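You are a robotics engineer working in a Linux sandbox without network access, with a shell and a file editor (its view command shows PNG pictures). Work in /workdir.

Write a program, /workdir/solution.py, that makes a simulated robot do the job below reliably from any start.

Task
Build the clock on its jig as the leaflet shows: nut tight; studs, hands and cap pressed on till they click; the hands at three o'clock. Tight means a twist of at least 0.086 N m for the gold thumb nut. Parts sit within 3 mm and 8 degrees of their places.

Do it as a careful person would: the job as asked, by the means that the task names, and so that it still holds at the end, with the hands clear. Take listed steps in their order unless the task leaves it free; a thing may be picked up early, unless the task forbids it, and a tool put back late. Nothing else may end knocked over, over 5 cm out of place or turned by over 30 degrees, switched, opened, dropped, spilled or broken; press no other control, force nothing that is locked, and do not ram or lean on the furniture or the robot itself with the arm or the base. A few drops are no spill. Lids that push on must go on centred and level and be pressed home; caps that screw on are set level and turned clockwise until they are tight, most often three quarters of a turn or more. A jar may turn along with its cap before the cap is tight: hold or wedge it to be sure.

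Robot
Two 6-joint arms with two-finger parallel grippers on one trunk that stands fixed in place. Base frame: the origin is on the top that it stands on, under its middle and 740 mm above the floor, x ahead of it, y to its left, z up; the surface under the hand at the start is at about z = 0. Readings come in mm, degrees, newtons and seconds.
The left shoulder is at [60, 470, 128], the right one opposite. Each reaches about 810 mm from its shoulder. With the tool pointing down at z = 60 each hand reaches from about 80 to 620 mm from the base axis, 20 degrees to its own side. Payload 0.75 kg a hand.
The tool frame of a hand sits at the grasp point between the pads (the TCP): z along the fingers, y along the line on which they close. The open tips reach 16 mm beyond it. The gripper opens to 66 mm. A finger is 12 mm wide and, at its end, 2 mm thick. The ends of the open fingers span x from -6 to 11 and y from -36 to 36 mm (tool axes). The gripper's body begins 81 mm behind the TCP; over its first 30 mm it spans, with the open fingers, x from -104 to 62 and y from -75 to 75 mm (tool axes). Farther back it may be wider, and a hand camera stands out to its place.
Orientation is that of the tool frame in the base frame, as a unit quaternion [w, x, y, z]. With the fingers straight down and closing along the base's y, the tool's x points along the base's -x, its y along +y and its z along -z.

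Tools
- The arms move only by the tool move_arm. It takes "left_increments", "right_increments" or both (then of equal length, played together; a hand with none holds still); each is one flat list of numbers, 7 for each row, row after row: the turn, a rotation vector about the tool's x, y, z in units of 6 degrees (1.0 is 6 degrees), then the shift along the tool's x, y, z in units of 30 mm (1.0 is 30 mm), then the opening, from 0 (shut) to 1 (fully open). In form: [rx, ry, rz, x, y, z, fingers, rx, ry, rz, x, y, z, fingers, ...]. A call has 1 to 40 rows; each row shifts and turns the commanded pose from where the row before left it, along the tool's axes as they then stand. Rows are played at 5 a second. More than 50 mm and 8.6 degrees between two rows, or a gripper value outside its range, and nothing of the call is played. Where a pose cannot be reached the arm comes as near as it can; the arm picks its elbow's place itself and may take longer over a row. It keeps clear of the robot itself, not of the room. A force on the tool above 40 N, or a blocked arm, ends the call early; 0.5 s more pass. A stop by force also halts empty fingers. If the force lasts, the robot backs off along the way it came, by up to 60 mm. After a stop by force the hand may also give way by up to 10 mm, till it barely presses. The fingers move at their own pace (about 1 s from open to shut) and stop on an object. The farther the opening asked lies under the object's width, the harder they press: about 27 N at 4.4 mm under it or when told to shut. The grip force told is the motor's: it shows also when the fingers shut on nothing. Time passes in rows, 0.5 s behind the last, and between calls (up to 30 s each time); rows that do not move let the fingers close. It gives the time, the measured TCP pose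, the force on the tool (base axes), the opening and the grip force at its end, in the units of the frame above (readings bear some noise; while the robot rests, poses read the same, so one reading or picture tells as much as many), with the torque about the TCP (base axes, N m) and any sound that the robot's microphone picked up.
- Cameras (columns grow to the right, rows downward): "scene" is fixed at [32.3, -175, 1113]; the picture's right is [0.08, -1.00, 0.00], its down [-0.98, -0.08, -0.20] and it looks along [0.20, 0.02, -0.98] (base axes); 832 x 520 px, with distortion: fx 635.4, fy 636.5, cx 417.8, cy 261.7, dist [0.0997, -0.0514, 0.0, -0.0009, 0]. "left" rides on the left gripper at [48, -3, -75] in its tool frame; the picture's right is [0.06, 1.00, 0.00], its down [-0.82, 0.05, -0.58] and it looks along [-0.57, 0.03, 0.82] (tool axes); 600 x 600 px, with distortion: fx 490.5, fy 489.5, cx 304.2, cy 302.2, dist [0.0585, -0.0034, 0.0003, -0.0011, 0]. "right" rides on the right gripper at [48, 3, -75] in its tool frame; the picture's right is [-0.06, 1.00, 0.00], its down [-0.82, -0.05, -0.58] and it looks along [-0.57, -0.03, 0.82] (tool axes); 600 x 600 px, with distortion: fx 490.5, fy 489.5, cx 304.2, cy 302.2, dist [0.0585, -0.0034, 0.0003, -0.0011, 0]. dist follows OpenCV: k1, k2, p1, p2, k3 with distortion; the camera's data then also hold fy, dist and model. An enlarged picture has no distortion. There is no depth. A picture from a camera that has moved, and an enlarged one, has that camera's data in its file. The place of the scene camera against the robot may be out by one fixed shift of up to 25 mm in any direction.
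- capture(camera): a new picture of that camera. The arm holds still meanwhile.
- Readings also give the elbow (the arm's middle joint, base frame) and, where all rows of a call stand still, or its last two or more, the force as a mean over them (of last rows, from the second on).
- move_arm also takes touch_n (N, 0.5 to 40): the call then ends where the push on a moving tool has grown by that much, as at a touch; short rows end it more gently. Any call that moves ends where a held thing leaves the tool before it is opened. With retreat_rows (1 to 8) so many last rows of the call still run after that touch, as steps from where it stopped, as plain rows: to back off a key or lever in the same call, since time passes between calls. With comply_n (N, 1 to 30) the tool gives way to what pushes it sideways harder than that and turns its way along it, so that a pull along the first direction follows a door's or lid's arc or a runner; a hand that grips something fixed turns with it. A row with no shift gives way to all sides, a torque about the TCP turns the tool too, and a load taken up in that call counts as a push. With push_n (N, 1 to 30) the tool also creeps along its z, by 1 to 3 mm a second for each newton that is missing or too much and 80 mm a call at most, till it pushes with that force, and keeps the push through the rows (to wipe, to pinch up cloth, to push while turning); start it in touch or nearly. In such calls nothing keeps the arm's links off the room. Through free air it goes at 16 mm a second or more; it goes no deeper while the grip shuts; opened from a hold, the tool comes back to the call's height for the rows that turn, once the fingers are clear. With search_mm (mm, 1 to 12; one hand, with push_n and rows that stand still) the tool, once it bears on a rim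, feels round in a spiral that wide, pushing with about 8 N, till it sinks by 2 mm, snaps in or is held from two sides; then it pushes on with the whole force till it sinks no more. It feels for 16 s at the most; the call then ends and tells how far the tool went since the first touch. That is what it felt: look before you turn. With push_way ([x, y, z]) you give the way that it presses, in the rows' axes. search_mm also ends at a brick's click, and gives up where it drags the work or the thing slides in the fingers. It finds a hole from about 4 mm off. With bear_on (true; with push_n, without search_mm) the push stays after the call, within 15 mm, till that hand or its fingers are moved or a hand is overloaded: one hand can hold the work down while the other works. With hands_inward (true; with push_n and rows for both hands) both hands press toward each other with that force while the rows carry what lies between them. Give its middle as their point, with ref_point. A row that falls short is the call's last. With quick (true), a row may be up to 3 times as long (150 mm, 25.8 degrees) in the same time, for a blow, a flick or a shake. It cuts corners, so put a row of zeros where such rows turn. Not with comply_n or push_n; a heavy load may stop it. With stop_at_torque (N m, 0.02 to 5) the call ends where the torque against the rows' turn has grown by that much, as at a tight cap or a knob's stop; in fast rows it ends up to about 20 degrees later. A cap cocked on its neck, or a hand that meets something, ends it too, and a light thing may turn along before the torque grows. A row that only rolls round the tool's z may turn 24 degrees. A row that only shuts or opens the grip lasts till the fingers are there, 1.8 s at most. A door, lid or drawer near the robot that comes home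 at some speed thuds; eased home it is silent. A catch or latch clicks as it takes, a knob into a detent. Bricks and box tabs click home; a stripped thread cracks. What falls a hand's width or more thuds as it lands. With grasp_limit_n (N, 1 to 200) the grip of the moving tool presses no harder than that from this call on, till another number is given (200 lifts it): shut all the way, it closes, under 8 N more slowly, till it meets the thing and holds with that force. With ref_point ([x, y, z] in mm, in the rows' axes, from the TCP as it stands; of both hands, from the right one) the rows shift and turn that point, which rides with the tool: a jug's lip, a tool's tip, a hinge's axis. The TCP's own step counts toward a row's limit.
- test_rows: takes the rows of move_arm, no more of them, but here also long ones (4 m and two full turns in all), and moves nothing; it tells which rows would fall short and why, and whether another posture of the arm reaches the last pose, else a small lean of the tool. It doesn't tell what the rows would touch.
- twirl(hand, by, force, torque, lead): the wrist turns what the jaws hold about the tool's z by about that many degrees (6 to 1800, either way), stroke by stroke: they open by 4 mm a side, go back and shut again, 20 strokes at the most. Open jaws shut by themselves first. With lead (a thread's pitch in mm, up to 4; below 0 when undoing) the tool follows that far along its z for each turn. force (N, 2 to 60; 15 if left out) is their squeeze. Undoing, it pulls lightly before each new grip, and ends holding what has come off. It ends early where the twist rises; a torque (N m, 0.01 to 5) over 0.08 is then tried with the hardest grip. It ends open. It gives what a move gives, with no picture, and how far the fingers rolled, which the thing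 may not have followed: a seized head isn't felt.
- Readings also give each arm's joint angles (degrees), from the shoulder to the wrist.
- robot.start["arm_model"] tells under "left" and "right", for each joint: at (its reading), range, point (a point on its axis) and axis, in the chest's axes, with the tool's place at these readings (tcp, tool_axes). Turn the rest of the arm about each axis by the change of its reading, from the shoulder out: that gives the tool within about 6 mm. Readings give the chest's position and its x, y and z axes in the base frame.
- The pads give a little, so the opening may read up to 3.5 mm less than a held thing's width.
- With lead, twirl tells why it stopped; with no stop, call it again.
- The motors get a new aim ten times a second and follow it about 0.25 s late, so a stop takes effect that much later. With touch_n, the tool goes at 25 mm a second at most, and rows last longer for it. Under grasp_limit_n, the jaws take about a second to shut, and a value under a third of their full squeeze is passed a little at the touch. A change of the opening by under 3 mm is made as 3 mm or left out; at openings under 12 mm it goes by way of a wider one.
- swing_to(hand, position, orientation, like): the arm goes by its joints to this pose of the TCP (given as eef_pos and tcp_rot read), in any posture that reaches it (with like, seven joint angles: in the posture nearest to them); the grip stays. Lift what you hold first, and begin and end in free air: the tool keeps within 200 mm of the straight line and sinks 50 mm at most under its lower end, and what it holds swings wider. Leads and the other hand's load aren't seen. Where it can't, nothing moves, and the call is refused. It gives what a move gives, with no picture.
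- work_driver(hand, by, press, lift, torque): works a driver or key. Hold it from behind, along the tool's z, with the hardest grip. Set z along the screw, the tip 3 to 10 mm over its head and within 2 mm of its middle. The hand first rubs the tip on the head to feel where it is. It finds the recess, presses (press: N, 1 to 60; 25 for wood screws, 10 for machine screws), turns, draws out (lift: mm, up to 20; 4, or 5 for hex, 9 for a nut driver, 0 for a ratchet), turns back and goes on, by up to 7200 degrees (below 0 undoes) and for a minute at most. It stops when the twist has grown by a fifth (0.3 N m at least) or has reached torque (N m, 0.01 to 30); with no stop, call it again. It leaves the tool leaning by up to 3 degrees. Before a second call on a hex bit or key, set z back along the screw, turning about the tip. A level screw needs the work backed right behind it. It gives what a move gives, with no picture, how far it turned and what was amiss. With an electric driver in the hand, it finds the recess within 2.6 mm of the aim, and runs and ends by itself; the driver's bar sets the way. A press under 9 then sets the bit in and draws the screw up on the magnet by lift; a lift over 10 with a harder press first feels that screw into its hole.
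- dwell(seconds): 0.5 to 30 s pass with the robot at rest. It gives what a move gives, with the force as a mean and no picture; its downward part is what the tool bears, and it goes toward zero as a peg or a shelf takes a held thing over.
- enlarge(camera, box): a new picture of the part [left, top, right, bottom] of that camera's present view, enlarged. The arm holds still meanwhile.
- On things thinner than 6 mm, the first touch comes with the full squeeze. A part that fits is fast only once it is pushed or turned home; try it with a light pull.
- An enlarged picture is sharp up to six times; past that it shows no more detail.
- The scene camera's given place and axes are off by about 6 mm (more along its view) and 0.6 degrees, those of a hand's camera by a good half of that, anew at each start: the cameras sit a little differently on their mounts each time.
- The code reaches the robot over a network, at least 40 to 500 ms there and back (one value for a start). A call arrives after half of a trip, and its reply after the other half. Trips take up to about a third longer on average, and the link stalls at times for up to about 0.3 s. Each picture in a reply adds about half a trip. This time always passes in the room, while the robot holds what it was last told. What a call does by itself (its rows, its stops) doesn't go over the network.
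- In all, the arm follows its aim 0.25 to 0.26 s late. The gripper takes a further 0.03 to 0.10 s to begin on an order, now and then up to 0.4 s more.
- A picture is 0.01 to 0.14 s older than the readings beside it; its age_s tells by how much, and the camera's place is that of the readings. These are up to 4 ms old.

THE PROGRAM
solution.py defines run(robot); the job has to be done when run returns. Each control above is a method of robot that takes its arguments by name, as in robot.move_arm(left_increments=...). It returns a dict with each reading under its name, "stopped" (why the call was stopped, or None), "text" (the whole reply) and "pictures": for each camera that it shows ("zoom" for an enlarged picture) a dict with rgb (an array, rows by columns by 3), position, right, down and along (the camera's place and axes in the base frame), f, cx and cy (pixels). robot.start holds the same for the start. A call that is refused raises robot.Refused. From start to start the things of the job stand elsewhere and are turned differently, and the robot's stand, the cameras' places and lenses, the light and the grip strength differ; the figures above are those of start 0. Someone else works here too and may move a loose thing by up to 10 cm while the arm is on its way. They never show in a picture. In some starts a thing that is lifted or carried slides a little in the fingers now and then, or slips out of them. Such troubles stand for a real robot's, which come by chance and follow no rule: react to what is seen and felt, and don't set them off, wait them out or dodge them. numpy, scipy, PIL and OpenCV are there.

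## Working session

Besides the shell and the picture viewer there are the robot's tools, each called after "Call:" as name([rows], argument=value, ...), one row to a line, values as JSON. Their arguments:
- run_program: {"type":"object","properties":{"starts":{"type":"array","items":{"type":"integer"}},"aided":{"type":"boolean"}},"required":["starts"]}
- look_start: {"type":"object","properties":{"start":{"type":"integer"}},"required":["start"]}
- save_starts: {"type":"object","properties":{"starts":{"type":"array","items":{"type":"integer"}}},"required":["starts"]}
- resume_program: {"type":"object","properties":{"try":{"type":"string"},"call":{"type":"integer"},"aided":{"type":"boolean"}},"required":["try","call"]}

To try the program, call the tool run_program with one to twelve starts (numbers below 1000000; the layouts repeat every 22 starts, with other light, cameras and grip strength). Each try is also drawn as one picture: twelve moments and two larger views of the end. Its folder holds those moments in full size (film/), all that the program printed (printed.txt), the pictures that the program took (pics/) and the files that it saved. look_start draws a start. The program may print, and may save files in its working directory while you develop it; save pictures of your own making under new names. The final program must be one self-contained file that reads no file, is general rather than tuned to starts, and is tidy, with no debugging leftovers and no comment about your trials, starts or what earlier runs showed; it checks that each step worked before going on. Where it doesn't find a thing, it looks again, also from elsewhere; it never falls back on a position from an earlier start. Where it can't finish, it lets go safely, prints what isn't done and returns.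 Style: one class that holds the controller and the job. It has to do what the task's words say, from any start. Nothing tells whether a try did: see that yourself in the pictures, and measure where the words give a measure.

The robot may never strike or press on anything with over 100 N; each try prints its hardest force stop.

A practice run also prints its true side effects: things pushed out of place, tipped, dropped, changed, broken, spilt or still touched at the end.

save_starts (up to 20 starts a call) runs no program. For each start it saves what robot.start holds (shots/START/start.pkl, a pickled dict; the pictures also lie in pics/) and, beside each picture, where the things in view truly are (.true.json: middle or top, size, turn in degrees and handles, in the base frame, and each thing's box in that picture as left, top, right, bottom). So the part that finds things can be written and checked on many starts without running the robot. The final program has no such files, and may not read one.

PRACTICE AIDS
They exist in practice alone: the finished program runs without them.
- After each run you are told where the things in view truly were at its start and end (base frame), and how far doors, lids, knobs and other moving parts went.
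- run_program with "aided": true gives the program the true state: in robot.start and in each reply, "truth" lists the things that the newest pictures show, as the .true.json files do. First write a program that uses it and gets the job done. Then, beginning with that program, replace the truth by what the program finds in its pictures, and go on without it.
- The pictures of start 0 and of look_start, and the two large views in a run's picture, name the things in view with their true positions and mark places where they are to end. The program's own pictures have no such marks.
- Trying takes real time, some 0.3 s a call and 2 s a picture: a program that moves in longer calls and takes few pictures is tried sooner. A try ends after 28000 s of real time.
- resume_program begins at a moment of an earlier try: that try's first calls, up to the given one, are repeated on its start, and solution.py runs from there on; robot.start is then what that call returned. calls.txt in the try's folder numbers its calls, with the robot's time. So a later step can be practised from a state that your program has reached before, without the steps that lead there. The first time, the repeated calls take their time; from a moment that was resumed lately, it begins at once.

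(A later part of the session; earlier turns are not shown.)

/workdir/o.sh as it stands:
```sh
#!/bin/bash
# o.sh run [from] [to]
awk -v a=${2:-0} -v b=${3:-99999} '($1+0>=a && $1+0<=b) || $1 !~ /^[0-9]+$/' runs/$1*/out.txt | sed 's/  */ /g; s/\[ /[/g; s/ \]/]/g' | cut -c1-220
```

```bash
cd /workdir; cat > sm.sh <<'E'
#!/bin/bash
# sm.sh RUN : one line per start
for d in runs/$1_*; do f=$d/out.txt
echo "$(basename $d) snaps $(grep -c 'heard: .*snap' $f) pops $(grep -c 'heard: .*pop' $f) other[$(grep -o 'heard: [^]]*' $f | grep -v 'snap' | tr '\n' ' ')] pressed $(grep -c PRESSED $f) feel $(grep -c 'first touch' $f) slid $(grep -c SLID $f) wider $(grep -c WIDER $f) mis $(grep -c MISHAP $f) | $(grep -E 'LEFT (hour|minute|cap)' $f | sed 's/  */ /g; s/\[ /[/g' | awk '{print substr($3,1,1), $(NF-6), $(NF-3), $NF}' | tr -d ']' | tr '\n' ';')"
done
E
chmod +x sm.sh; ./sm.sh 030; ./o.sh 030_start5 600 | tail -150 | cut -c1-170
```

```text
030_start12 snaps 15 pops 0 other[] pressed 3 feel 0 slid 0 wider 0 mis 0 | h m0.80 1.2 -0.1;h [0.2 0. ;m m0.63 1.7 1.8;m [0.3 -0. ;c [-0.1 0. ;
030_start14 snaps 15 pops 0 other[] pressed 2 feel 0 slid 0 wider 0 mis 0 | h m0.84 1.3 0.2;h m0.91 -0. 0.1;m m0.60 3. -0.9;m m0.65 0.7 -1.5;c [0.1 0. ;
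030_start15 snaps 15 pops 0 other[] pressed 2 feel 1 slid 2 wider 0 mis 3 | h m0.80 1.1 -0.1;h m0.93 0.2 -0.2;m m0.54 2.7 0.4;m m0.60 0.7 -0.8;c [0.1 0. ;
030_start16 snaps 15 pops 0 other[] pressed 4 feel 0 slid 2 wider 0 mis 2 | h [0.3 0. ;h m0.90 -0.4 0.1;m m0.63 -2.1 -1.7;m m0.62 0.2 -1.4;c [0.1 -0. ;
030_start17 snaps 15 pops 0 other[] pressed 2 feel 0 slid 0 wider 0 mis 0 | h [0.1 0. ;h m0.88 -0.9 -0.1;m m0.53 2.3 2.3;m m0.60 0.4 2.3;c [0.1 0. ;
030_start18 snaps 15 pops 0 other[] pressed 3 feel 0 slid 2 wider 0 mis 2 | h m0.82 1. -0.2;h [0.3 0. ;m m0.63 2.3 -1.5;m m0.74 0.4 -2.6;c [-0. 0. ;
030_start21 snaps 16 pops 1 other[heard: pop' ] pressed 2 feel 0 slid 1 wider 0 mis 0 | h m0.82 0.7 1.8;h m0.95 -0.6 1.8;m m0.43 1.7 -0.9;m m0.67 -0.3 8.9;m m0.45 -7.5 5.4;m m0.55 -7.2 2.5;c [-0.1 -0. ;
030_start25 snaps 15 pops 0 other[] pressed 4 feel 0 slid 0 wider 0 mis 1 | h m0.89 1.1 0.7;h [0.2 0. ;m m0.67 2. -0.6;m m0.73 0.3 -2.6;c [0. -0. ;
030_start28 snaps 15 pops 0 other[] pressed 4 feel 0 slid 1 wider 0 mis 1 | h m0.80 0.9 -0.2;h m0.85 0.1 -0.2;m [0.4 -0. ;m m0.71 0.5 -1.7;c [0.1 0. ;
030_start41 snaps 0 pops 0 other[] pressed 0 feel 3 slid 0 wider 0 mis 6 | 
030_start42 snaps 15 pops 0 other[] pressed 2 feel 2 slid 1 wider 0 mis 1 | h m0.80 0.7 0.3;h m0.86 0. 0.3;m m0.70 2.6 0.5;m m0.66 0.8 -0.5;c [0.1 0. ;
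030_start5 snaps 14 pops 0 other[] pressed 3 feel 1 slid 1 wider 0 mis 2 | h [0.4 0. ;h m0.94 0.2 -0.1;m m0.56 -5. -0.2;m m0.59 1.1 1.7;c m0.00 0. 0.;
614 off [-0.1 -0.2 9.8] 0
615 935s bring/sinks r n2 tips [354.3 -183. 73.5] err [0.4 0.2 1.] 0.3 F [1 0 6] w 13.9
615 off [0.4 0.2 7.8] 0
616 936s bring/sinks r n2 tips [354.1 -183.3 71.4] err [0.1 -0.1 1.] 0.3 F [2 1 4] w 13.9
616 off [0.2 -0.1 5.8] 0
617 937s bring/sinks r n1 tips [354.4 -183.2 68.9] err [0.5 -0. 0.5] 0.3 F [1 1 4] w 13.9
617 off [0.5 -0.1 3.3] 0
618 938s bring/sinks r n2 tips [354.2 -183.2 67.5] err [0.2 -0. 1.5] 0.3 F [1 0 6] w 13.9
618 off [0.2 -0. 1.8] 0
619 939s release/put r n1 tips [354.3 -183.3 68.] err [0.2 -0.1 0.6] 0.2 F [1 1 0] w 13.9
620 fingers 27.0 -> 26.9 0.1
621 942s inspect/set_hand r n4 tips [353.6 -183.6 90.] err [-0.5 -0.5 3.8] 0.2 F [1 1 -6] w 30.7
622 see right dial True m0.97 n235 s0.7 [0.1 -0.4 0.5 0. 0. -0.] [355.5 -181.6 45.4] y0.2 t0.0
622 LEFT hour hand [] m0.82 [0.4 -0. 1. 0. 0. -0.]
623 944s press_home/fit_part r n1 tips [354.8 -182.2 91.6] err [-0.6 -0.6 2.1] 0.2 F [8 9 0] w 30.7
624 fingers 8 -> 7.7 0.0
625 946s press_home/fit_part r n4 tips [354.7 -181. 82.1] err [-0.7 0.6 0.6] 0.1 F [1 1 5] w 7.7
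626 948s press_home/fit_part r n2 tips [355.7 -181.5 77.2] err [0.3 0.1 0.7] 0.0 F [0 1 5] w 7.7
627 949s press_home/fit_part r n2 tips [355.8 -181.4 73.9] err [0.3 0.2 1.4] 0.1 F [1 1 10] w 7.7
628 !! move_arm None ['heard: snap']
628 950s press/press_home r n1 tips [355.7 -181.8 72.8] err [3.6 3.1 10.7] 1.9 F [5 4 19] w 7.7
629 951s press_home/fit_part r n1 tips [355.2 -181.9 77.6] err [-0.1 -0.2 1.2] 0.3 F [1 1 -6] w 7.7
629 PRESSED ['snap']
630 952s inspect/set_hand r n4 tips [355.2 -181.8 97.9] err [0.1 0.1 2.3] 0.3 F [1 1 -6] w 30.7
631 see right dial True m0.97 n237 s0.4 [-0.1 0.3 0.2 -0. 0. -0.] [355.5 -181.6 45.4] y0.2 t0.0
631 LEFT hour hand ['snap'] m0.94 [0.5 -0.1 0.2 0. 0. -0.1]
631 MARK 19 cpu 113
631 plan minute hand [19.6 0. 43.1 -44.8]
632 957s travel/take r n13 tips [474.5 -501.6 45.4] err [-1.8 -1.3 0.2] 0.5 F [1 0 4] w 65.5
633 see right mat False m0.34 n100 s0.2 [-0. -0.2 0. 0.1 -0.1 0.1] [364.1 -424. 0.] y-1.9 t0.0
633 part m0.00 [0. 0. 0. 0. 0. 0.]
633 MISHAP minute hand it is not where it was
633 MARK mishap633 cpu 114
634 959s travel/park l n2 tips [299.4 379.8 168.9] err [-0.6 -0.2 -1.1] 0.2 F [-2 1 -1] w 65.8
635 963s travel/park r n16 tips [131. -227.4 171.1] err [0.9 2.6 1.2] 0.2 F [2 8 3] w 65.5
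636 see scene dial True m1.00 n411 s1.1 [0.5 0. -3.3 -0.1 -0.1 -0.2] [355.2 -181.7 45.5] y0.4 t0.0
637 see scene mat True m0.80 n152 s1.5 [1.3 0.5 -1.3 -0. -0. 0.] [362.7 -424.3 0.] y-1.9 t0.0
638 candidate [420. -454. 11.] m1.00 s0.66
638 plan minute hand [23.7 0. 73.3 0.4]
639 971s travel/take r n13 tips [418.3 -453.7 49.] err [-1.6 0.6 3.7] 0.4 F [0 0 3] w 65.5
640 see right mat True m0.99 n89 s1.0 [-0.1 0.4 -0.3 -0. 0.2 0.] [362.7 -424.4 0.] y-1.9 t0.0
640 part m0.99 [0.1 -0. 0. 0. 0. 0.]
641 973s take/fit_part r n4 tips [418.7 -453. 29.7] err [-1.4 0.7 2.4] 0.1 F [1 0 4] w 28.6
642 see right mat True m0.96 n76 s0.5 [0. -0.1 0.2 -0. -0. 0.1] [362.7 -424.4 0.] y-1.9 t0.0
642 part m0.97 [-0. -0. -0. 0. 0. -0.]
643 975s take/fit_part r n4 tips [419.3 -453.8 20.4] err [-0.8 -0. 2.1] 0.2 F [1 1 4] w 28.6
644 977s take/fit_part r n3 tips [420. -453.5 14.1] err [-0.1 0.2 0.8] 0.1 F [1 0 4] w 28.6
645 fingers 0 -> 13.9 32.9
645 grip [0.39 -0.3 18.58]
646 980s take/fit_part r n4 tips [418.7 -453.3 39.3] err [-1.2 -0.1 3.7] 0.1 F [0 0 -6] w 13.9
647 load m0.92 [-0.1 0. 0. -0. -0. 0.5] m0.92 [-0.2 0. 0.2 -0.1 -0.1 0.5] 
647 TRUE pearl stud [-37.6 210.6 18.3] tilt 0 0 yaw 45
648 984s travel/put r n16 tips [354.6 -180.7 105.7] err [-0.8 1.1 0.6] 0.4 F [-2 -1 -1] w 13.9
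649 load m0.52 [0.1 -0. 0. 0. 0.1 -0.1] m0.56 [0.9 0. -1.3 -0. 0.8 -0.1] 
649 TRUE gold thumb nut [-6.3 -4.2 -44.1] tilt 0 0 yaw 97
649 see right dial True m0.97 n196 s0.3 [0. 0.4 0.1 -0.1 0.1 -0.1] [355.2 -181.7 45.5] y0.4 t0.0
650 987s bring/lower r n4 tips [355.3 -180.6 97.6] err [-0.2 1.1 1.5] 0.2 F [1 1 4] w 13.9
651 load m0.52 [0. -0. 0. 0. 0. -0.] m0.52 [-0. -0. 0. 0.2 0.1 -0.] 
651 TRUE gold thumb nut [-6.9 -4.4 -36.] tilt 0 0 yaw 98
651 see right dial True m0.97 n187 s0.8 [-0. 0.1 -0.4 0. -0.1 -0.1] [355.2 -181.7 45.5] y0.4 t0.0
652 989s bring/lower r n2 tips [355.2 -181.3 92.4] err [-0.2 0.5 -0.6] 0.4 F [0 -2 2] w 13.9
653 990s bring/lower r n1 tips [355.5 -181.6 92.2] err [0. 0.1 1.6] 0.1 F [7 8 -1] w 13.9
654 991s bring/sinks r n2 tips [355.9 -181.6 89.8] err [0.3 0.1 0.6] 0.2 F [1 1 4] w 13.9
654 off [0.4 0.1 14.2] 0
655 992s bring/sinks r n2 tips [355.8 -181.3 87.1] err [0.2 0.4 0.3] 0.3 F [2 0 3] w 13.9
655 off [0.2 0.4 11.5] 0
656 994s bring/sinks r n2 tips [356.1 -181.3 85.2] err [0.5 0.4 1.1] 0.3 F [1 0 4] w 13.9
656 off [0.6 0.4 9.6] 0
657 995s bring/sinks r n2 tips [356.1 -181.5 84.] err [0.5 0.2 1.8] 0.3 F [1 2 7] w 13.9
657 off [0.6 0.2 8.4] 0
658 996s bring/sinks r n2 tips [356. -181.5 81.3] err [0.3 0.2 0.3] 0.3 F [1 0 4] w 13.9
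658 off [0.4 0.2 5.7] 0
659 997s bring/sinks r n2 tips [356.1 -181.3 78.5] err [0.5 0.4 0.2] 0.3 F [2 1 5] w 13.9
659 off [0.6 0.4 2.9] 0
660 998s bring/sinks r n2 tips [355.9 -181.4 77.2] err [0.3 0.3 1.7] 0.4 F [0 1 8] w 13.9
660 off [0.4 0.3 1.6] 0
661 999s release/put r n1 tips [355.8 -181.4 77.2] err [-0.1 -0. 0.] 0.2 F [2 0 -3] w 13.9
662 fingers 27.0 -> 26.9 0.0
663 1002s inspect/set_hand r n4 tips [355.5 -181.7 97.9] err [-0.2 -0.4 2.6] 0.2 F [1 1 -6] w 30.7
664 see right dial True m0.97 n199 s0.5 [0.1 -0.2 0.3 -0. -0. 0.] [355.2 -181.7 45.5] y0.4 t0.0
664 LEFT minute hand [] m0.56 [-0.3 0.1 -5. 0. -0. -0.2]
665 1004s press_home/fit_part r n1 tips [355.5 -181.5 100.5] err [0.4 0.3 2.4] 0.2 F [-7 -6 -2] w 30.7
666 fingers 8 -> 7.7 0.1
667 1006s press_home/fit_part r n4 tips [355.5 -181.5 89.8] err [0.3 0.3 -0.3] 0.2 F [1 1 4] w 7.7
668 1008s press_home/fit_part r n2 tips [355.5 -181.1 85.5] err [0.2 0.6 0.3] 0.3 F [0 1 4] w 7.7
669 1009s press_home/fit_part r n2 tips [355.4 -181.8 82.2] err [0.2 0.1 1.2] 0.4 F [-2 -3 6] w 7.7
670 !! move_arm None ['heard: snap']
670 1010s press/press_home r n1 tips [355.2 -181.6 81.2] err [3.4 3.4 10.8] 1.9 F [4 2 18] w 7.7
671 1011s press_home/fit_part r n1 tips [354.6 -181.9 87.2] err [-0.4 -0.1 2.2] 0.2 F [1 1 -5] w 7.7
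671 PRESSED ['snap']
672 1012s inspect/set_hand r n4 tips [354.5 -182. 107.] err [-0.1 -0.1 1.8] 0.3 F [2 0 -6] w 30.7
673 see right dial True m0.98 n216 s0.4 [-0.1 -0.2 0.2 0. -0.1 -0.] [355.2 -181.7 45.5] y0.4 t0.0
673 LEFT minute hand ['snap'] m0.59 [0.1 0.1 1.1 0. 0. 1.7]
673 MARK 20 cpu 121
673 plan cap [15.6 0. 39.6 54.6]
674 1016s travel/take r n12 tips [416.4 -505. 46.3] err [-3.3 -0.3 0.6] 0.4 F [1 -1 4] w 65.8
675 see right mat True m0.86 n72 s1.2 [0.1 1. -0.5 0.1 0.1 0.1] [362.8 -424.4 0.] y-1.9 t0.0
675 part m0.69 [0.2 0.1 0. -0. 0. -0.]
676 1019s take/fit_part r n4 tips [418.8 -503.9 30.1] err [-1.4 0.3 2.3] 0.3 F [2 -1 5] w 25.7
677 see right mat True m0.84 n55 s0.8 [-0.1 -0.1 -0.2 0.1 0.1 0.] [362.8 -424.4 0.] y-1.9 t0.0
677 part m0.67 [0.1 -0.1 0. 0. 0. -0.]
678 1021s take/fit_part r n4 tips [419.4 -503.7 20.6] err [-1. 0.6 1.7] 0.3 F [1 0 3] w 25.7
679 1022s take/fit_part r n3 tips [420.1 -503.8 14.1] err [-0.2 0.5 0.3] 0.2 F [-2 0 3] w 25.7
680 fingers 0 -> 11.3 32.8
680 grip [0.1 -0.63 19.02]
681 1025s take/fit_part r n4 tips [418.4 -503.5 38.8] err [-1.6 0.2 2.7] 0.3 F [1 0 -7] w 11.3
682 load m1.00 [0.1 0. -0. -0. 0.3 0.] m1.00 [0.3 0. -0.5 -0. 0.1 0.] 
682 TRUE gold stud [-71.2 251.7 19.2] tilt 0 0 yaw 105
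683 1029s travel/put r n13 tips [353.4 -179.7 105.8] err [-1.9 1.9 -0.5] 0.4 F [-1 -1 -2] w 11.3
684 load m0.68 [-0. -0. -0. -0. 0. 0.] m0.68 [0. -0. -0.1 -0.1 0. 0.] 
684 TRUE gold thumb nut [-5.3 -5.1 -43.8] tilt 0 0 yaw 85
684 see right dial True m0.98 n207 s0.5 [0.1 0.1 0.5 -0. 0.1 -0.1] [355.2 -181.7 45.5] y0.4 t0.1
685 1032s bring/lower r n4 tips [354.2 -180. 98.6] err [-1. 1.7 1.7] 0.2 F [0 1 4] w 11.3
686 load m0.72 [0. 0. -0. 0. 0.2 0.] m0.72 [0.2 0.1 -0.5 0.1 0.1 -0.] 
686 TRUE gold thumb nut [-6.1 -4.9 -36.6] tilt 0 0 yaw 85
686 see right dial True m0.97 n190 s2.6 [-0.3 0.9 -1.3 -0.2 0. 0.] [355.2 -181.7 45.5] y0.4 t0.1
687 1033s bring/lower r n2 tips [354.4 -181.1 93.4] err [-0.8 0.5 -0.5] 0.2 F [8 8 -1] w 11.3
688 1034s bring/lower r n1 tips [355.3 -181.5 92.] err [0. 0.2 0.6] 0.2 F [0 0 3] w 11.3
689 1035s bring/sinks r n2 tips [355.9 -180.6 89.1] err [0.6 0.9 0.] 0.2 F [3 3 7] w 11.3
689 off [0.6 1. 4.1] 0
690 1036s bring/sinks r n2 tips [356.5 -180. 88.8] err [1.1 1.5 2.7] 0.6 F [5 5 12] w 11.3
690 off [1.3 1.6 3.8] 0
691 1038s bring/sinks r n2 tips [356.8 -179.6 88.9] err [1.3 2. 4.9] 0.9 F [-2 1 11] w 11.3
691 off [1.5 2.1 4.] 0
692 !! move_arm None ['the right tool went since the first touch: [7.3, 7.1, -9.6]']
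693 1056s press/put r n1 tips [362.9 -173.2 76.6] err [1.8 1.2 7.] 1.8 F [10 19 13] w 11.3
694 1056s press/put r n1 tips [362.2 -173.6 74.4] err [2.5 2.2 9.2] 2.1 F [8 18 14] w 11.0
695 1057s release/put r n1 tips [361.9 -173.7 74.8] err [-0.3 -0.2 0.4] 0.2 F [9 18 0] w 11.0
696 fingers 24.0 -> 24.2 0.5
697 1060s inspect/fit_part r n4 tips [362.2 -199.3 86.] err [0.6 -17.6 -5.1] 2.4 F [-3 2 -6] w 28.6
698 see right dial False m0.25 n215 s4.3 [-8.3 -2.5 5. 0.6 0.8 -1.8] [355.2 -181.7 45.5] y0.4 t0.1
698 LEFT cap [] m0.00 [0. 0. 0. 0. 0. 0.]
698 MISHAP cap it did not stay in its place
698 MARK mishap698 cpu 124
699 1062s travel/park l n2 tips [300.3 379.8 169.4] err [0.3 -0.2 -0.6] 0.1 F [1 0 0] w 65.8
700 1063s travel/park r n1 tips [368.5 -219.5 102.3] err [6.1 -20. -2.5] 2.7 F [2 1 -5] w 28.3
702 1067s travel/park r n8 tips [131.3 -228.4 169.1] err [1.1 1.4 -1.3] 0.1 F [2 5 2] w 28.3
703 see scene dial False m0.22 n409 s5.3 [2.4 -3.5 -1. 0.1 0.7 0.8] [355.2 -181.7 45.5] y0.4 t0.1
704 see scene dial True m0.54 n413 s1.7 [0.1 -2.2 -4.1 0.1 0.3 0.5] [363.4 -200.9 40.] y-49.7 t0.0
705 see scene dial False m0.31 n413 s3.6 [1.1 2.2 2.6 0.1 -0.9 -1.4] [363.4 -200.9 40.] y-49.7 t0.0
708 see scene dial True m0.58 n413 s2.0 [-0.1 -3.5 -4.1 0.1 0.1 0.2] [363.5 -201.1 40.] y-50.1 t0.0
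709 see scene dial False m0.28 n413 s3.6 [0.9 2.2 1.8 0.1 -1. -1.5] [363.5 -201.1 40.] y-50.1 t0.0
712 see scene dial True m0.56 n413 s1.7 [-0.1 -2.9 -3.5 0.1 0.2 0.3] [363.5 -200.9 40.] y-50.1 t0.0
713 see scene dial False m0.28 n413 s3.5 [0.4 1.9 0.7 0.2 -1.5 -2.] [363.5 -200.9 40.] y-50.1 t0.0
716 see scene dial True m0.54 n413 s1.7 [0.2 -2.2 -3.8 0.1 0.9 1.2] [363.5 -201.1 40.] y-50.6 t0.0
717 see scene dial False m0.29 n413 s4.0 [0.7 2.2 2.7 0.2 -1.5 -2.1] [363.5 -201.1 40.] y-50.6 t0.0
717 MARK fail cpu 178
718 1136s travel/park l n6 tips [300.3 380.2 169.3] err [0.5 0.1 -0.6] 0.3 F [7 -4 3] w 65.8
719 1139s travel/park r n11 tips [131.2 -228.5 170.2] err [1. 1.4 0.] 0.4 F [1 6 2] w 28.3
719 MARK end cpu 178
```

View /workdir/runs/030_start5/film.png

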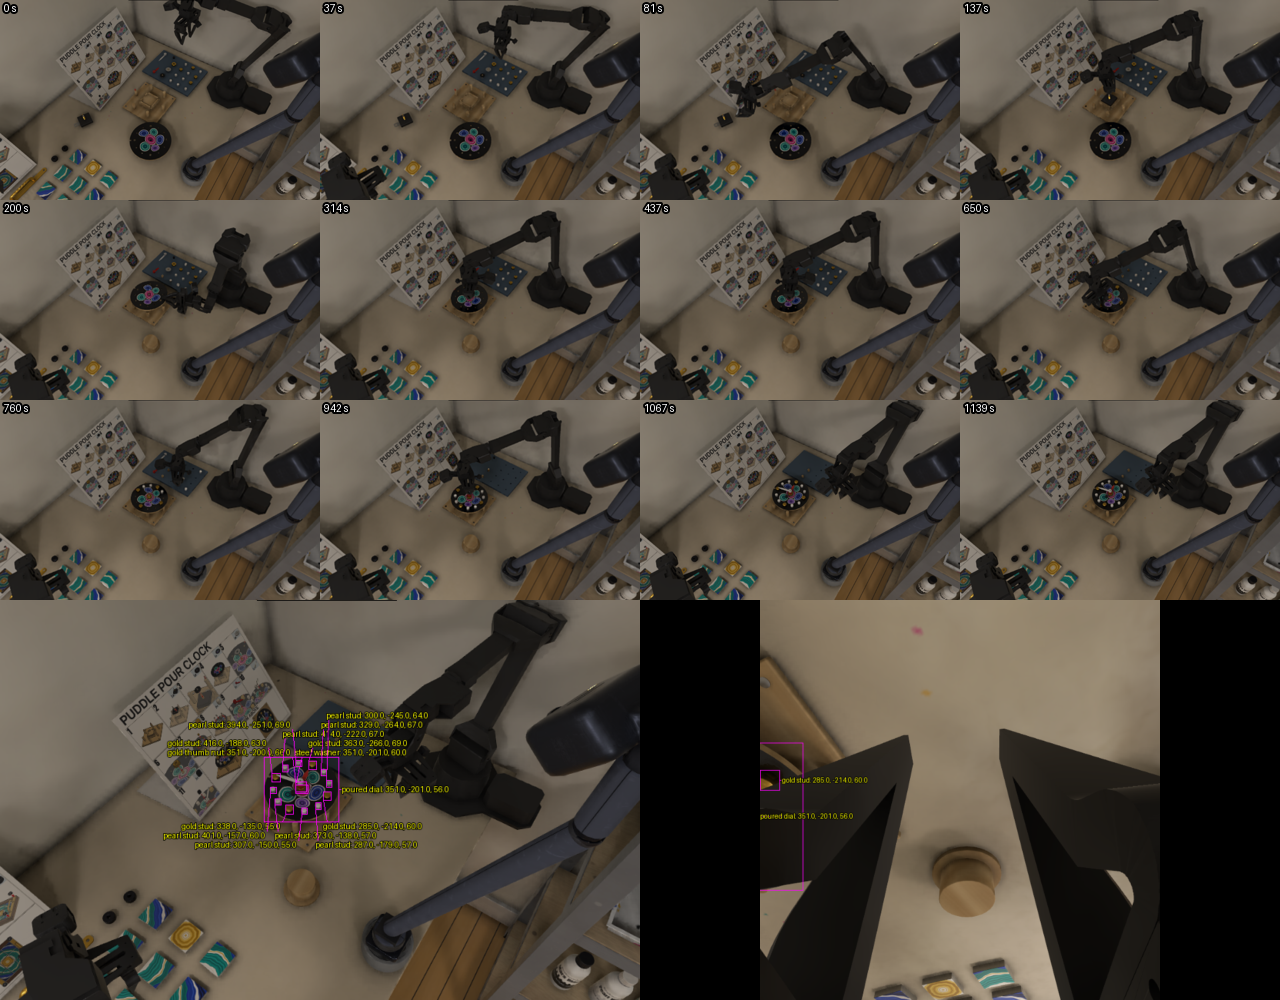

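```bash
cd /workdir && for s in 12 14 15 16 17 18 21 25 28 42; do echo == $s; n=$(grep "plan cap" runs/030_start$s/out.txt | head -1 | cut -d' ' -f1); ./o.sh 030_start$s $n | grep -E "sinks|press|off|snap" | grep -v LEFT | sed 's/ r n. tips \[[^]]*\]//; s/[0-9]*s //' | cut -c1-90 | paste -sd' ' | sed 's/bring\/sinks//g; s/w 11.[0-9]//g'; done
```

```text
== 12
680  err [-0.3 0.4 0.3] 0.1 F [2 1 5]  680 off [-0.3 0.4 4.1] 0 681  err [0.3 0.3 -0.2] 0.2 F [3 4 6]  681 off [0.4 0.3 0.9] 0 682 !! move_arm None ['heard: snap'] 682 press/put err [2.3 3.2 7.3] 1.5 F [6 6 15] 
== 14
667  err [-0.1 0.2 0.3] 0.4 F [0 1 4]  667 off [-0. 0.3 3.6] 0 668  err [0. -0.1 0.7] 0.3 F [-1 -2 4]  668 off [0.1 0. 1.3] 0 669 !! move_arm None ['heard: snap'] 669 press/put err [2.5 2.6 6.9] 1.3 F [2 2 16] 
== 15
756  err [0.1 0.5 -1.] 0.2 F [1 0 3]  756 off [0.1 0.4 1.9] 0 757 !! move_arm None ['heard: snap'] 757 press/put err [2.9 2.4 6.1] 1.2 F [3 2 16] 
== 16
722  err [-0.3 -0. 0.7] 0.1 F [-3 0 4] w 10.9 722 off [-0.3 -0. 5.9] 0 723  err [-0. 0. 2.4] 0.1 F [0 1 8]  723 off [-0. 0.1 5.3] 0 724 !! move_arm None ['heard: snap'] 724  err [-0. -0.4 3.3] 0.1 F [1 0 9]  724 off [-0. -0.3 4.3] 0
== 17
670  err [-0.6 -1.2 -0.8] 0.3 F [1 2 4]  670 off [-0.6 -1.2 1.2] 0 671 !! move_arm None ['heard: snap'] 671 press/put err [2.8 3.1 7.1] 1.5 F [5 7 16] 
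== 18
743  err [-0. 0.1 0.3] 0.3 F [2 1 4] w 10.2 743 off [0.1 0. 3.6] 0 744  err [0.2 -0. 0.1] 0.6 F [0 0 6] w 10.2 744 off [0.1 -0. 0.7] 0 745 !! move_arm None ['heard: snap'] 745 press/put err [2.6 3. 7.] 1.5 F [2 4 13] w 10.2
== 21
708  err [-0.9 -0.5 -0.5] 0.1 F [1 2 4] w 10.8 708 off [-0.8 -0.5 3.7] 0 709  err [-0.1 0. 0.3] 0.2 F [-1 -2 4] w 10.8 709 off [-0.1 0.1 1.1] 0 710 !! move_arm None ['heard: snap'] 710 press/put err [2.6 2.4 8.5] 1.6 F [4 3 18] w 10.8
== 25
704  err [-1.3 -1. 1.9] 0.3 F [-2 -4 7]  704 off [-1.4 -1. 4.8] 0 705  err [-0.3 -0.1 0.8] 0.2 F [2 2 4]  705 off [-0.3 -0.1 1.7] 0 706 !! move_arm None ['heard: snap'] 706 press/put err [2.7 3.3 6.6] 1.5 F [2 2 9] 
== 28
679  err [0.1 -0. 0.2] 0.3 F [2 2 5]  679 off [0. -0.1 3.9] 0 680  err [0.2 0.1 0.5] 0.1 F [1 1 5]  680 off [0.2 0.1 1.4] 0 681 !! move_arm None ['heard: snap'] 681 press/put err [2.5 2.5 7.4] 1.4 F [3 3 17] 
== 42
729  err [0.9 -0.5 0.2] 0.1 F [1 1 4]  729 off [0.8 -0.6 3.6] 0 730  err [0.3 -0.4 0.8] 0.1 F [2 1 5]  730 off [0.3 -0.5 1.4] 0 731 !! move_arm None ['heard: snap'] 731 press/put err [2.3 3.1 7.] 1.4 F [3 4 17] 
```

```bash
cd /workdir && for s in 15 16 18 41; do echo == $s; ./o.sh 030_start$s 30 170 | grep -E "plan [lr][ei]|NEST|MISHAP|SLID|False|!!|see scene|TRUE clock" | cut -c1-150; done
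```

```text
== 15
40 plan left -10 -35 21.5
50 TRUE clock movement [-5.4 12.2 32.4] tilt 1 1 yaw -91
52 TRUE clock movement [4.8 0.9 31.2] tilt 0 0 yaw -90
54 TRUE clock movement [4.3 -0.6 32.] tilt 0 1 yaw -90
64 see scene jig True m0.62 n235 s1.4 [0.4 -0.3 2.6 0.1 0.1 0.] [306.1 -183.5 0.] y-0.1 t0.0
65 see scene movement False m0.43 n122 s3.1 [1.1 -0.6 10.6 0.1 -0.1 -0.] [306.3 -185.6 23.5] y-0.1 t2.4
65 NEST [0.19 -2.16 -2.48 2.24 0.77 -0.03]
65 MISHAP movement it doesn't lie in its nest
68 see scene dial True m0.93 n598 s0.9 [0.3 0.1 -2.7 -0. -0.1 0.] [241.5 31.2 40.] y47.6 t0.0
69 see scene jig True m0.66 n235 s1.1 [0.4 -0.1 1.3 0. 0.2 0.] [306.1 -183.7 0.] y-0.1 t0.0
70 see scene mat True m0.78 n795 s0.5 [-0.4 0.1 -1.3 0.1 -0. 0.] [323.1 -398.2 0.] y7.3 t0.0
71 see scene movement True m0.73 n122 s5.2 [-4.8 2.2 -14.2 -0.1 0.4 -0.2] [305. -182.6 24.4] y-0.0 t2.1
71 plan right -180 0 25.0
81 TRUE clock movement [6.8 -2.7 31.4] tilt 0 1 yaw -89
83 TRUE clock movement [6.9 -1.2 31.5] tilt 1 0 yaw -89
85 TRUE clock movement [5.6 0.4 33.] tilt 0 0 yaw -89
97 see scene jig True m0.65 n235 s1.3 [0.2 -0.2 2.6 0. 0.2 0.] [303.9 -184.4 -0.] y-0.3 t0.0
98 see scene movement True m0.50 n106 s1.7 [0.2 0.5 3.2 0.2 -0.1 0.] [307.3 -184.1 29.5] y-0.5 t7.4
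98 NEST [3.23 0.36 3.49 0.3 -7.43 -0.14]
98 MISHAP movement it doesn't lie in its nest
101 see scene dial True m0.94 n598 s0.8 [0.2 0. -1.9 -0. -0.1 0.] [240.2 30.4 40.] y47.5 t0.0
102 see scene jig True m0.64 n235 s1.2 [0.2 -0.2 2.7 0.1 0.1 -0.] [304.1 -184.4 -0.] y-0.3 t0.0
103 see scene mat True m0.79 n795 s0.3 [-0.1 0.1 -0.4 0. -0. -0.] [320.4 -398.9 0.] y7.2 t0.0
104 see scene movement True m0.66 n106 s4.0 [-0.4 0.7 4. 0. -0.3 -2.1] [306.3 -183.3 29.4] y1.5 t7.5
104 plan right -180 0 25.0
114 load m0.52 [0.1 0.2 0. 0.2 1.1 0.5] m0.82 [-1.3 0. 3.1 0.4 0.3 -1.9] SLID
114 TRUE clock movement [3.2 0. 33.7] tilt 7 8 yaw -90
116 TRUE clock movement [7.1 -0.5 31.6] tilt 1 0 yaw -90
118 TRUE clock movement [7.6 0.2 32.5] tilt 1 0 yaw -89
129 see scene jig True m0.68 n235 s1.4 [0.3 -0.2 2.5 0.1 0.2 -0.] [303.1 -184.6 -0.] y-0.3 t0.0
130 see scene movement True m0.71 n108 s4.4 [0.1 1.5 -4.6 -1. 0.7 -0.1] [305.8 -185.1 29.1] y-0.4 t3.6
130 NEST [2.54 -0.59 3.09 -0.42 -3.62 -0.08]
130 MISHAP movement it doesn't lie in its nest
133 see scene dial True m0.94 n598 s0.9 [0.2 0. -2.2 -0. -0.1 0.] [239.3 30.5 40.] y47.5 t0.0
134 see scene jig True m0.66 n235 s1.2 [0.2 -0.3 3. 0.1 0.1 -0.] [303.3 -184.4 -0.] y-0.3 t0.0
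135 see scene mat True m0.78 n795 s0.4 [-0.2 0.1 -0.5 0. -0.1 0.] [319.7 -398.8 0.] y7.2 t0.0
136 see scene movement True m0.70 n110 s1.7 [-0.2 0.5 -4.1 -0.1 0.3 0.3] [305.6 -185.1 29.1] y-0.6 t3.6
136 plan right -180 0 25.0
146 load m0.31 [0.5 0.2 -0. 0.3 0.6 -0.8] m0.76 [-4.4 -0. 5.2 0.7 -8.2 -0.1] SLID
146 TRUE clock movement [11.1 1.4 33.1] tilt 0 4 yaw -90
148 TRUE clock movement [7.8 1.4 33.6] tilt 4 1 yaw -89
150 TRUE clock movement [6.6 0. 33.2] tilt 4 0 yaw -90
160 see scene jig True m0.67 n235 s1.3 [0.3 -0.2 2. 0. 0.2 0.] [303.5 -184.6 -0.] y-0.3 t0.0
161 see scene movement True m0.80 n122 s1.8 [-0.5 0.1 -2.9 0.4 -0.4 -0.] [302.6 -184. 22.8] y-0.3 t1.2
161 NEST [-0.85 0.62 -3.17 0.66 1.01 -0.03]
== 16
40 plan right 0 -20 23.0
42 see right movement False m0.01 n130 s0.8 [-4.9 -0.7 1.5 0. -0.3 -0.5] [400. 47.3 -4.1] y102.8 t0.0
42 MISHAP movement it is not where it was
45 see scene dial True m0.98 n598 s0.5 [-0. -0.2 -1.2 -0.1 -0. -0.] [189.3 24.8 40.] y38.9 t0.0
46 see scene jig True m0.96 n234 s1.9 [0.5 -0.3 5.5 0.2 0.1 -0.] [352.1 -186.1 -0.] y0.1 t0.0
47 see scene mat True m0.84 n806 s0.7 [0. 0.1 -0.1 -0.1 -0.1 0.] [335.9 -439.6 -0.] y-7.0 t0.0
48 see scene movement False m0.00 n122 s0.0 [0. 0. 0. 0. 0. 0.] [400. 47.4 -4.] y102.8 t0.0
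49 see scene movement True m0.86 n114 s0.3 [-0.2 -0.3 1.3 0. 0. 0.1] [325.6 42.1 -0.] y71.3 t0.0
50 see scene movement True m0.83 n114 s1.4 [0.2 1.3 7.4 -0. -0. 0.2] [325.7 41.7 -4.5] y71.2 t0.0
50 plan right -180 0 25.0
60 TRUE clock movement [2.2 13.6 33.7] tilt 0 1 yaw -90
62 TRUE clock movement [10. 0.6 32.1] tilt 1 1 yaw -90
64 TRUE clock movement [8.8 1.3 31.7] tilt 1 0 yaw -90
75 see scene jig True m0.96 n234 s1.7 [0.4 -0.2 4.6 0.2 0.1 -0.] [351.4 -184.2 -0.] y0.2 t0.0
76 see scene movement True m0.53 n122 s4.6 [-1.1 0.1 -0.2 -0.6 -1.1 0.4] [352.4 -187.3 29.4] y0.0 t2.7
76 NEST [1.34 -2.56 3.44 -2.46 -1.13 -0.1]
76 MISHAP movement it doesn't lie in its nest
79 see scene dial True m0.98 n598 s0.8 [-0. -0.4 -2.4 -0.1 -0. 0.] [188.2 26.3 40.] y38.9 t0.0
80 see scene jig True m0.97 n234 s1.6 [0.4 -0.2 4.4 0.2 0.1 -0.] [350.9 -184.8 -0.] y0.1 t0.0
81 see scene mat True m0.84 n806 s0.6 [-0.2 0.1 -0.8 -0.1 -0.1 0.] [334.6 -438.4 0.] y-7.0 t0.0
82 see scene movement True m0.67 n122 s4.5 [-0.8 3.5 3.5 -0.5 -0.6 -0.1] [349.8 -184.4 29.1] y0.3 t2.0
82 plan right -180 0 25.0
92 load m0.28 [-0.1 -0. -0. -0.2 1.3 -0.5] m0.80 [-2.8 -0.4 4.7 0.2 -0.8 0.2] SLID
92 TRUE clock movement [13.7 1.5 33.] tilt 0 1 yaw -90
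94 TRUE clock movement [12.6 1.2 32.9] tilt 1 0 yaw -90
96 TRUE clock movement [10.7 -0. 32.6] tilt 0 0 yaw -90
106 see scene jig True m0.96 n234 s1.6 [0.3 -0.2 4. 0.2 0.1 -0.] [350.3 -184.6 -0.] y0.1 t0.0
107 see scene movement True m0.64 n122 s4.1 [0.9 -1.2 2.6 -0.7 0.6 -0.] [351.8 -186.2 28.6] y0.1 t2.2
107 NEST [1.6 -1.84 2.62 -1.17 -1.92 0.02]
135 plan right (195, 90) 29
145 see scene dial True m0.93 n598 s1.2 [-0.2 1.7 -4.2 -0.7 -0.6 -0.9] [190. 26. 98.7] y38.5 t15.9
148 see scene dial True m0.98 n598 s0.4 [0.6 -0.3 -1.1 -0.3 0.2 -0.] [349.6 -186.8 108.9] y-0.1 t5.4
150 see scene dial True m0.97 n598 s0.2 [-0.1 0.4 -0.4 -0. 0.1 -0.] [350.1 -184.9 97.8] y-0.3 t5.2
152 see scene dial True m0.98 n598 s0.1 [0.1 0. -0. 0. -0. -0.1] [349.8 -184.6 91.3] y0.1 t5.1
154 see scene dial True m0.97 n598 s0.1 [-0.2 -0.1 0. -0.1 0.1 0.] [349.7 -183.5 82.4] y0.2 t5.2
156 see scene dial True m0.96 n598 s0.1 [0.2 -0.1 -0.1 -0. 0.1 0.1] [349.7 -184.1 74.3] y0.2 t4.9
158 see scene dial True m0.96 n598 s0.1 [-0.2 0.3 -0. 0.1 -0.2 0.] [349.7 -183.5 65.3] y0.3 t5.7
160 see scene dial True m0.96 n598 s0.1 [-0.1 0. -0.4 0.2 -0.2 -0.1] [350. -183.2 64.9] y0.2 t5.7
162 see scene dial True m0.96 n598 s0.2 [-0.4 0.1 -0.4 -0. -0.1 -0.2] [349.2 -183.5 59.5] y0.4 t6.7
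170 see scene dial True m0.96 n598 s1.0 [1.1 1. -2.9 -0.2 -0.3 -0.5] [349.3 -184. 46.6] y0.7 t0.2
== 18
40 plan right 60 -35 21.5
50 TRUE clock movement [-1.1 8.5 30.8] tilt 0 0 yaw -91
52 TRUE clock movement [11.5 -2.4 31.9] tilt 1 1 yaw -90
54 TRUE clock movement [11.6 -2.5 31.8] tilt 1 0 yaw -90
64 see scene jig True m0.72 n235 s1.4 [0.5 -0.1 3.2 0.1 0.1 0.] [297.5 -181.3 0.] y0.4 t0.0
65 see scene movement True m0.49 n122 s3.7 [-1.9 0.1 -10.6 -0.2 -0.2 0.1] [300.4 -183.1 22.1] y0.2 t0.2
65 NEST [3.23 -1.69 -3.95 -0.14 0.1 -0.13]
65 MISHAP movement it doesn't lie in its nest
68 see scene dial True m0.94 n598 s0.9 [0. 0. -1.3 0. -0.1 0.] [231.3 19.8 40.] y-10.3 t0.0
69 see scene jig True m0.71 n235 s1.3 [0.6 -0.1 3.7 0.1 0.1 0.] [297. -181.5 0.] y0.3 t0.0
70 see scene mat True m0.72 n803 s1.1 [0.3 -0.1 1.3 0.1 -0.1 0.] [317.5 -412.1 -0.] y12.2 t0.0
71 see scene movement True m0.70 n122 s4.5 [-2.8 3.4 -3.9 0.1 -0.5 -0.1] [296.8 -181.3 22.2] y0.4 t0.2
71 plan right -180 0 25.0
81 TRUE clock movement [13.5 -3.5 33.9] tilt 0 1 yaw -91
83 TRUE clock movement [14.4 -4.5 34.2] tilt 0 1 yaw -90
85 TRUE clock movement [15.5 -1.9 33.6] tilt 1 0 yaw -90
96 see scene jig True m0.72 n235 s1.4 [0.6 -0.2 3.9 0.1 0.1 0.] [296.3 -181. -0.] y0.4 t0.0
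97 see scene movement True m0.75 n114 s3.8 [0.3 1.2 1.8 -1.1 0.4 -0.3] [299. -181.9 29.1] y0.9 t3.8
97 NEST [2.46 -0.94 3.08 -0.38 -3.76 0.42]
97 MISHAP movement it doesn't lie in its nest
100 see scene dial True m0.94 n598 s0.9 [0.1 0. -1.8 -0. -0.1 0.] [230.6 20.4 40.] y-10.3 t0.0
101 see scene jig True m0.71 n235 s1.2 [0.5 -0.2 3.4 0.1 0.1 0.] [296.5 -180.9 -0.] y0.4 t0.0
102 see scene mat True m0.72 n803 s0.7 [0.4 -0. 0.9 0.1 -0.1 0.] [317.4 -411.6 -0.] y12.2 t0.0
103 see scene movement True m0.72 n114 s1.4 [0.2 0.1 0.6 -0.3 0.1 -0.1] [298.8 -182. 29.] y0.9 t3.6
103 plan right -180 0 25.0
113 load m0.34 [0.3 0.2 0.1 0.2 -0.3 3.9] m0.90 [-3.4 -0.1 3.8 0.1 -7.5 0.4] SLID
113 TRUE clock movement [16.4 -2.4 31.9] tilt 1 4 yaw -90
115 TRUE clock movement [14.5 -2.5 32.1] tilt 4 0 yaw -90
117 TRUE clock movement [13.7 -3.1 33.] tilt 4 0 yaw -90
128 see scene jig True m0.73 n235 s1.2 [0.5 -0.2 3.2 0. 0.1 -0.] [296.7 -181. 0.] y0.4 t0.0
129 see scene movement True m0.75 n122 s1.9 [-0.7 -0.1 -3.1 0.4 -0.3 -0.] [295.9 -180.9 23.3] y0.4 t1.0
129 NEST [-0.75 0.13 -2.66 0.84 0.45 -0.04]
158 plan left (135, 90) 15.5110261539104
169 see scene dial True m0.95 n598 s0.8 [0.7 1.2 -2.2 -0.4 0.2 1.2] [234.2 23. 96.4] y-9.3 t16.6
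== 41
40 plan left 30 -35 18.422019402513357
50 TRUE clock movement [-13.5 14.7 33.] tilt 0 2 yaw -91
52 TRUE clock movement [3.6 -0.3 34.7] tilt 14 0 yaw -127
54 TRUE clock movement [3.9 -1.2 32.8] tilt 13 0 yaw -127
63 TRUE clock movement [3.8 -1.8 32.2] tilt 1 0 yaw -131
69 TRUE clock movement [4. -1.9 32.2] tilt 0 0 yaw -131
75 !! move_arm None ['the left tool went since the first touch: [0.6, 0.4, -0.8]']
77 TRUE clock movement [3.8 -2.6 33.] tilt 0 1 yaw -130
83 TRUE clock movement [3.6 -2.1 33.] tilt 1 1 yaw -129
89 TRUE clock movement [4.4 -3.2 33.] tilt 1 1 yaw -129
94 !! move_arm None ['the left tool went since the first touch: [-1.6, 1.7, -0.8]']
96 TRUE clock movement [3.6 -2.4 33.3] tilt 2 0 yaw -130
103 !! move_arm None ['the left tool went since the first touch: [0.1, 1.5, -0.7]']
111 see scene jig True m0.74 n235 s1.2 [0.4 -0. 2.8 0.1 0.1 0.] [301.7 -193.4 -0.] y-0.5 t0.0
112 see scene movement False m0.45 n130 s4.2 [0.3 0.2 1. 0.1 -2.3 0.9] [304.6 -186.1 32.3] y-0.1 t3.2
112 NEST [2.89 7.37 6.28 -3.22 -0.2 0.35]
112 MISHAP movement it doesn't lie in its nest
115 see scene dial True m0.96 n598 s1.0 [0. -0.2 -2.4 -0. -0.1 0.] [225.4 -0.5 40.] y51.9 t0.0
116 see scene jig True m0.76 n235 s1.2 [0.4 0. 2.7 0.1 0.1 0.] [301.7 -193.4 -0.] y-0.5 t0.0
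117 see scene mat True m0.56 n807 s0.4 [-0.2 0. -0.5 0.1 -0. -0.] [303.4 -419.5 0.] y-14.5 t0.0
118 see scene movement False m0.43 n130 s3.6 [0.3 0.1 0.9 0. -2.3 1.1] [304.6 -186.1 32.3] y-0.1 t3.2
119 see scene movement True m0.62 n122 s0.3 [-0.8 -1.2 1.5 0. 0.1 0.3] [223.6 190.1 -0.] y84.6 t0.0
120 see scene movement True m0.46 n122 s2.2 [0.3 1.2 7.6 0. -0.8 -2.3] [224.3 189.3 -4.7] y87.0 t0.0
120 plan left 10 -35 21.5
122 see left movement False m0.30 n130 s2.6 [3.5 -7.2 9. 0. -0.3 0.5] [224.3 189.3 -4.7] y87.0 t0.0
122 MISHAP movement it is not where it was
125 see scene dial True m0.96 n598 s1.1 [0. -0.2 -2.8 -0. -0.1 0.] [225.4 -0.4 40.] y51.9 t0.0
126 see scene jig True m0.71 n235 s1.0 [0.5 0. 2.5 0.1 0. -0.1] [301.7 -193.5 -0.] y-0.5 t0.0
127 see scene mat True m0.55 n807 s0.4 [-0.2 -0. -0.7 0. -0. 0.] [303.4 -419.5 0.] y-14.5 t0.0
128 see scene movement True m0.45 n122 s1.1 [-0.7 0.2 4.1 0.1 -0. -0.4] [224.8 189.7 -6.3] y87.4 t0.0
128 plan left 20 -35 21.5
130 see left movement False m0.34 n130 s4.7 [4.6 -8.7 19.2 -0.8 2.2 0.9] [224.8 189.7 -6.3] y87.4 t0.0
130 MISHAP movement it is not where it was
133 see scene dial True m0.96 n598 s1.1 [0. -0.2 -2.8 -0. -0.1 0.] [225.4 -0.4 40.] y51.9 t0.0
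134 see scene jig True m0.74 n235 s1.1 [0.4 -0. 3.1 0.1 0.1 0.] [301.8 -193.5 -0.] y-0.5 t0.0
135 see scene mat True m0.55 n807 s0.3 [-0.2 -0. -0.7 0. -0. 0.] [303.5 -419.6 0.] y-14.5 t0.0
136 see scene movement True m0.48 n122 s1.0 [-0.8 0.4 4.4 0. 0.1 -0.] [225.4 190.1 -8.3] y87.4 t0.0
136 plan left 20 -35 21.5
138 see left movement False m0.42 n130 s4.5 [4.8 -7.4 19.2 -0.7 1.5 0.6] [225.4 190.1 -8.3] y87.4 t0.0
138 MISHAP movement it is not where it was
141 see scene dial True m0.96 n598 s1.1 [0. -0.2 -2.8 -0.1 -0.1 0.] [225.4 -0.4 40.] y51.9 t0.0
142 see scene jig True m0.72 n235 s1.2 [0.5 0. 3.1 0.1 0. -0.] [301.8 -193.5 -0.] y-0.5 t0.0
143 see scene mat True m0.54 n807 s0.3 [-0.2 0. -0.7 0. -0. 0.] [303.4 -419.6 0.] y-14.5 t0.0
144 see scene movement True m0.48 n122 s0.8 [-0.3 0.1 2. 0.1 0.1 -0.] [225.6 190.2 -9.2] y87.4 t0.0
144 plan left 20 -35 21.5
146 see left movement False m0.44 n130 s4.4 [4.3 -6.1 19.3 -1. 2. 0.6] [225.6 190.2 -9.2] y87.4 t0.0
146 MISHAP movement it is not where it was
149 see scene dial True m0.96 n598 s1.1 [0. -0.2 -2.8 -0.1 -0.1 0.] [225.4 -0.4 40.] y51.9 t0.0
150 see scene jig True m0.72 n235 s1.2 [0.5 0. 3.2 0.1 0. -0.] [301.8 -193.5 -0.] y-0.5 t0.0
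151 see scene mat True m0.54 n807 s0.2 [-0.2 -0. -0.6 0. -0. -0.] [303.5 -419.6 0.] y-14.5 t0.0
152 see scene movement True m0.48 n122 s0.6 [-0.3 0.1 1.5 0. 0.1 0.1] [225.8 190.4 -9.9] y87.3 t0.0
152 plan left 20 -35 21.5
154 see left movement False m0.42 n130 s4.2 [4.4 -5.4 18.4 -1. 2.2 0.6] [225.8 190.4 -9.9] y87.3 t0.0
154 MISHAP movement it is not where it was
157 see scene dial True m0.96 n598 s1.1 [0. -0.2 -2.8 -0.1 -0.1 0.] [225.4 -0.4 40.] y51.9 t0.0
158 see scene jig True m0.70 n235 s1.2 [0.6 0. 3.4 0.1 0.1 -0.] [301.8 -193.5 -0.] y-0.5 t0.0
159 see scene mat True m0.53 n807 s0.3 [-0.2 -0. -0.6 0. -0. 0.] [303.5 -419.6 0.] y-14.5 t0.0
160 see scene movement True m0.48 n122 s0.5 [-0.2 0.1 0.9 0. 0. -0.1] [226. 190.5 -10.4] y87.4 t0.0
```

```bash
cd /workdir && cat fits.py; python3 fits.py 030_start41 3 1500 r50 r52 r63 112 r109 r44; ls runs/030_start41/pics | sed -n 20,60p | tr '\n' ' '
```

```text
# fits.py run cols width call[:x0,y0,x1,y1] ... : pictures of these calls with fitted outlines (prefix r: raw)
import sys; from dev import *
run=glob.glob(f'runs/{sys.argv[1]}')[0] if glob.glob(f'runs/{sys.argv[1]}') else glob.glob(f'runs/{sys.argv[1]}*')[0]
log,fits=pickle.load(open(run+'/log.pkl','rb')); ims=[]; W=int(sys.argv[3])
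F=sorted([f for f in glob.glob(run+'/pics/*.png')],key=lambda f:int(f.split('/')[-1].split('_')[0]))
idx=[i for i,l in enumerate(log) if i and l[2].get('pictures')]; files=dict(zip(idx[::-1],F[::-1]))
for a in sys.argv[4:]:
    raw=a[0]=='r'; a=a.lstrip('r'); c=int(a.split(':')[0]); im=bright(np.array(Image.open(files[c]).convert('RGB')),.75)
    b=[int(x) for x in a.split(':')[1].split(',')] if ':' in a else [0,0,im.shape[1],im.shape[0]]
    k=W/(b[2]-b[0]); im=cv2.resize(im[b[1]:b[3],b[0]:b[2]],None,fx=k,fy=k,interpolation=cv2.INTER_CUBIC if k>1 else cv2.INTER_AREA)
    for cc,at,ok in fits:
        if cc==c and not raw:
            for p,g in zip(at.astype(float),ok): cv2.circle(im,tuple(np.round(((p-b[:2]+.5)*k-.5)*8).astype(int)),8,(0,255,0) if g else (255,0,0),-1,cv2.LINE_AA,3)
    ims.append(im)
sheet(ims,int(sys.argv[2]),W,labels=sys.argv[4:])
008_scene.png 009_zoom.json 009_zoom.png 013_right.json 013_right.png 015_right.json 015_right.png 017_right.json 017_right.png 021_left.json 021_left.png 023_left.json 023_left.png 026_left.json 026_left.png 028_left.json 028_left.png 031_left.json 031_left.png 033_left.json 033_left.png 036_left.json 036_left.png 040_right.json 040_right.png 042_right.json 042_right.png 045_right.json 045_right.png 047_right.json 047_right.png 051_left.json 051_left.png 054_left.json 054_left.png 056_left.json 056_left.png 061_left.json 061_left.png 064_left.json 064_left.png Traceback (most recent call last):
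  File "/workdir/fits.py", line 8, in <module>
    raw=a[0]=='r'; a=a.lstrip('r'); c=int(a.split(':')[0]); im=bright(np.array(Image.open(files[c]).convert('RGB')),.75)
                                                                                          ~~~~~^^^
KeyError: 109
```

```bash
cd /workdir && python3 fits.py 030_start41 3 600 50 52 r63 112 r108 44
```

```text
Traceback (most recent call last):
  File "/workdir/fits.py", line 8, in <module>
    raw=a[0]=='r'; a=a.lstrip('r'); c=int(a.split(':')[0]); im=bright(np.array(Image.open(files[c]).convert('RGB')),.75)
                                                                                          ~~~~~^^^
KeyError: 108
```

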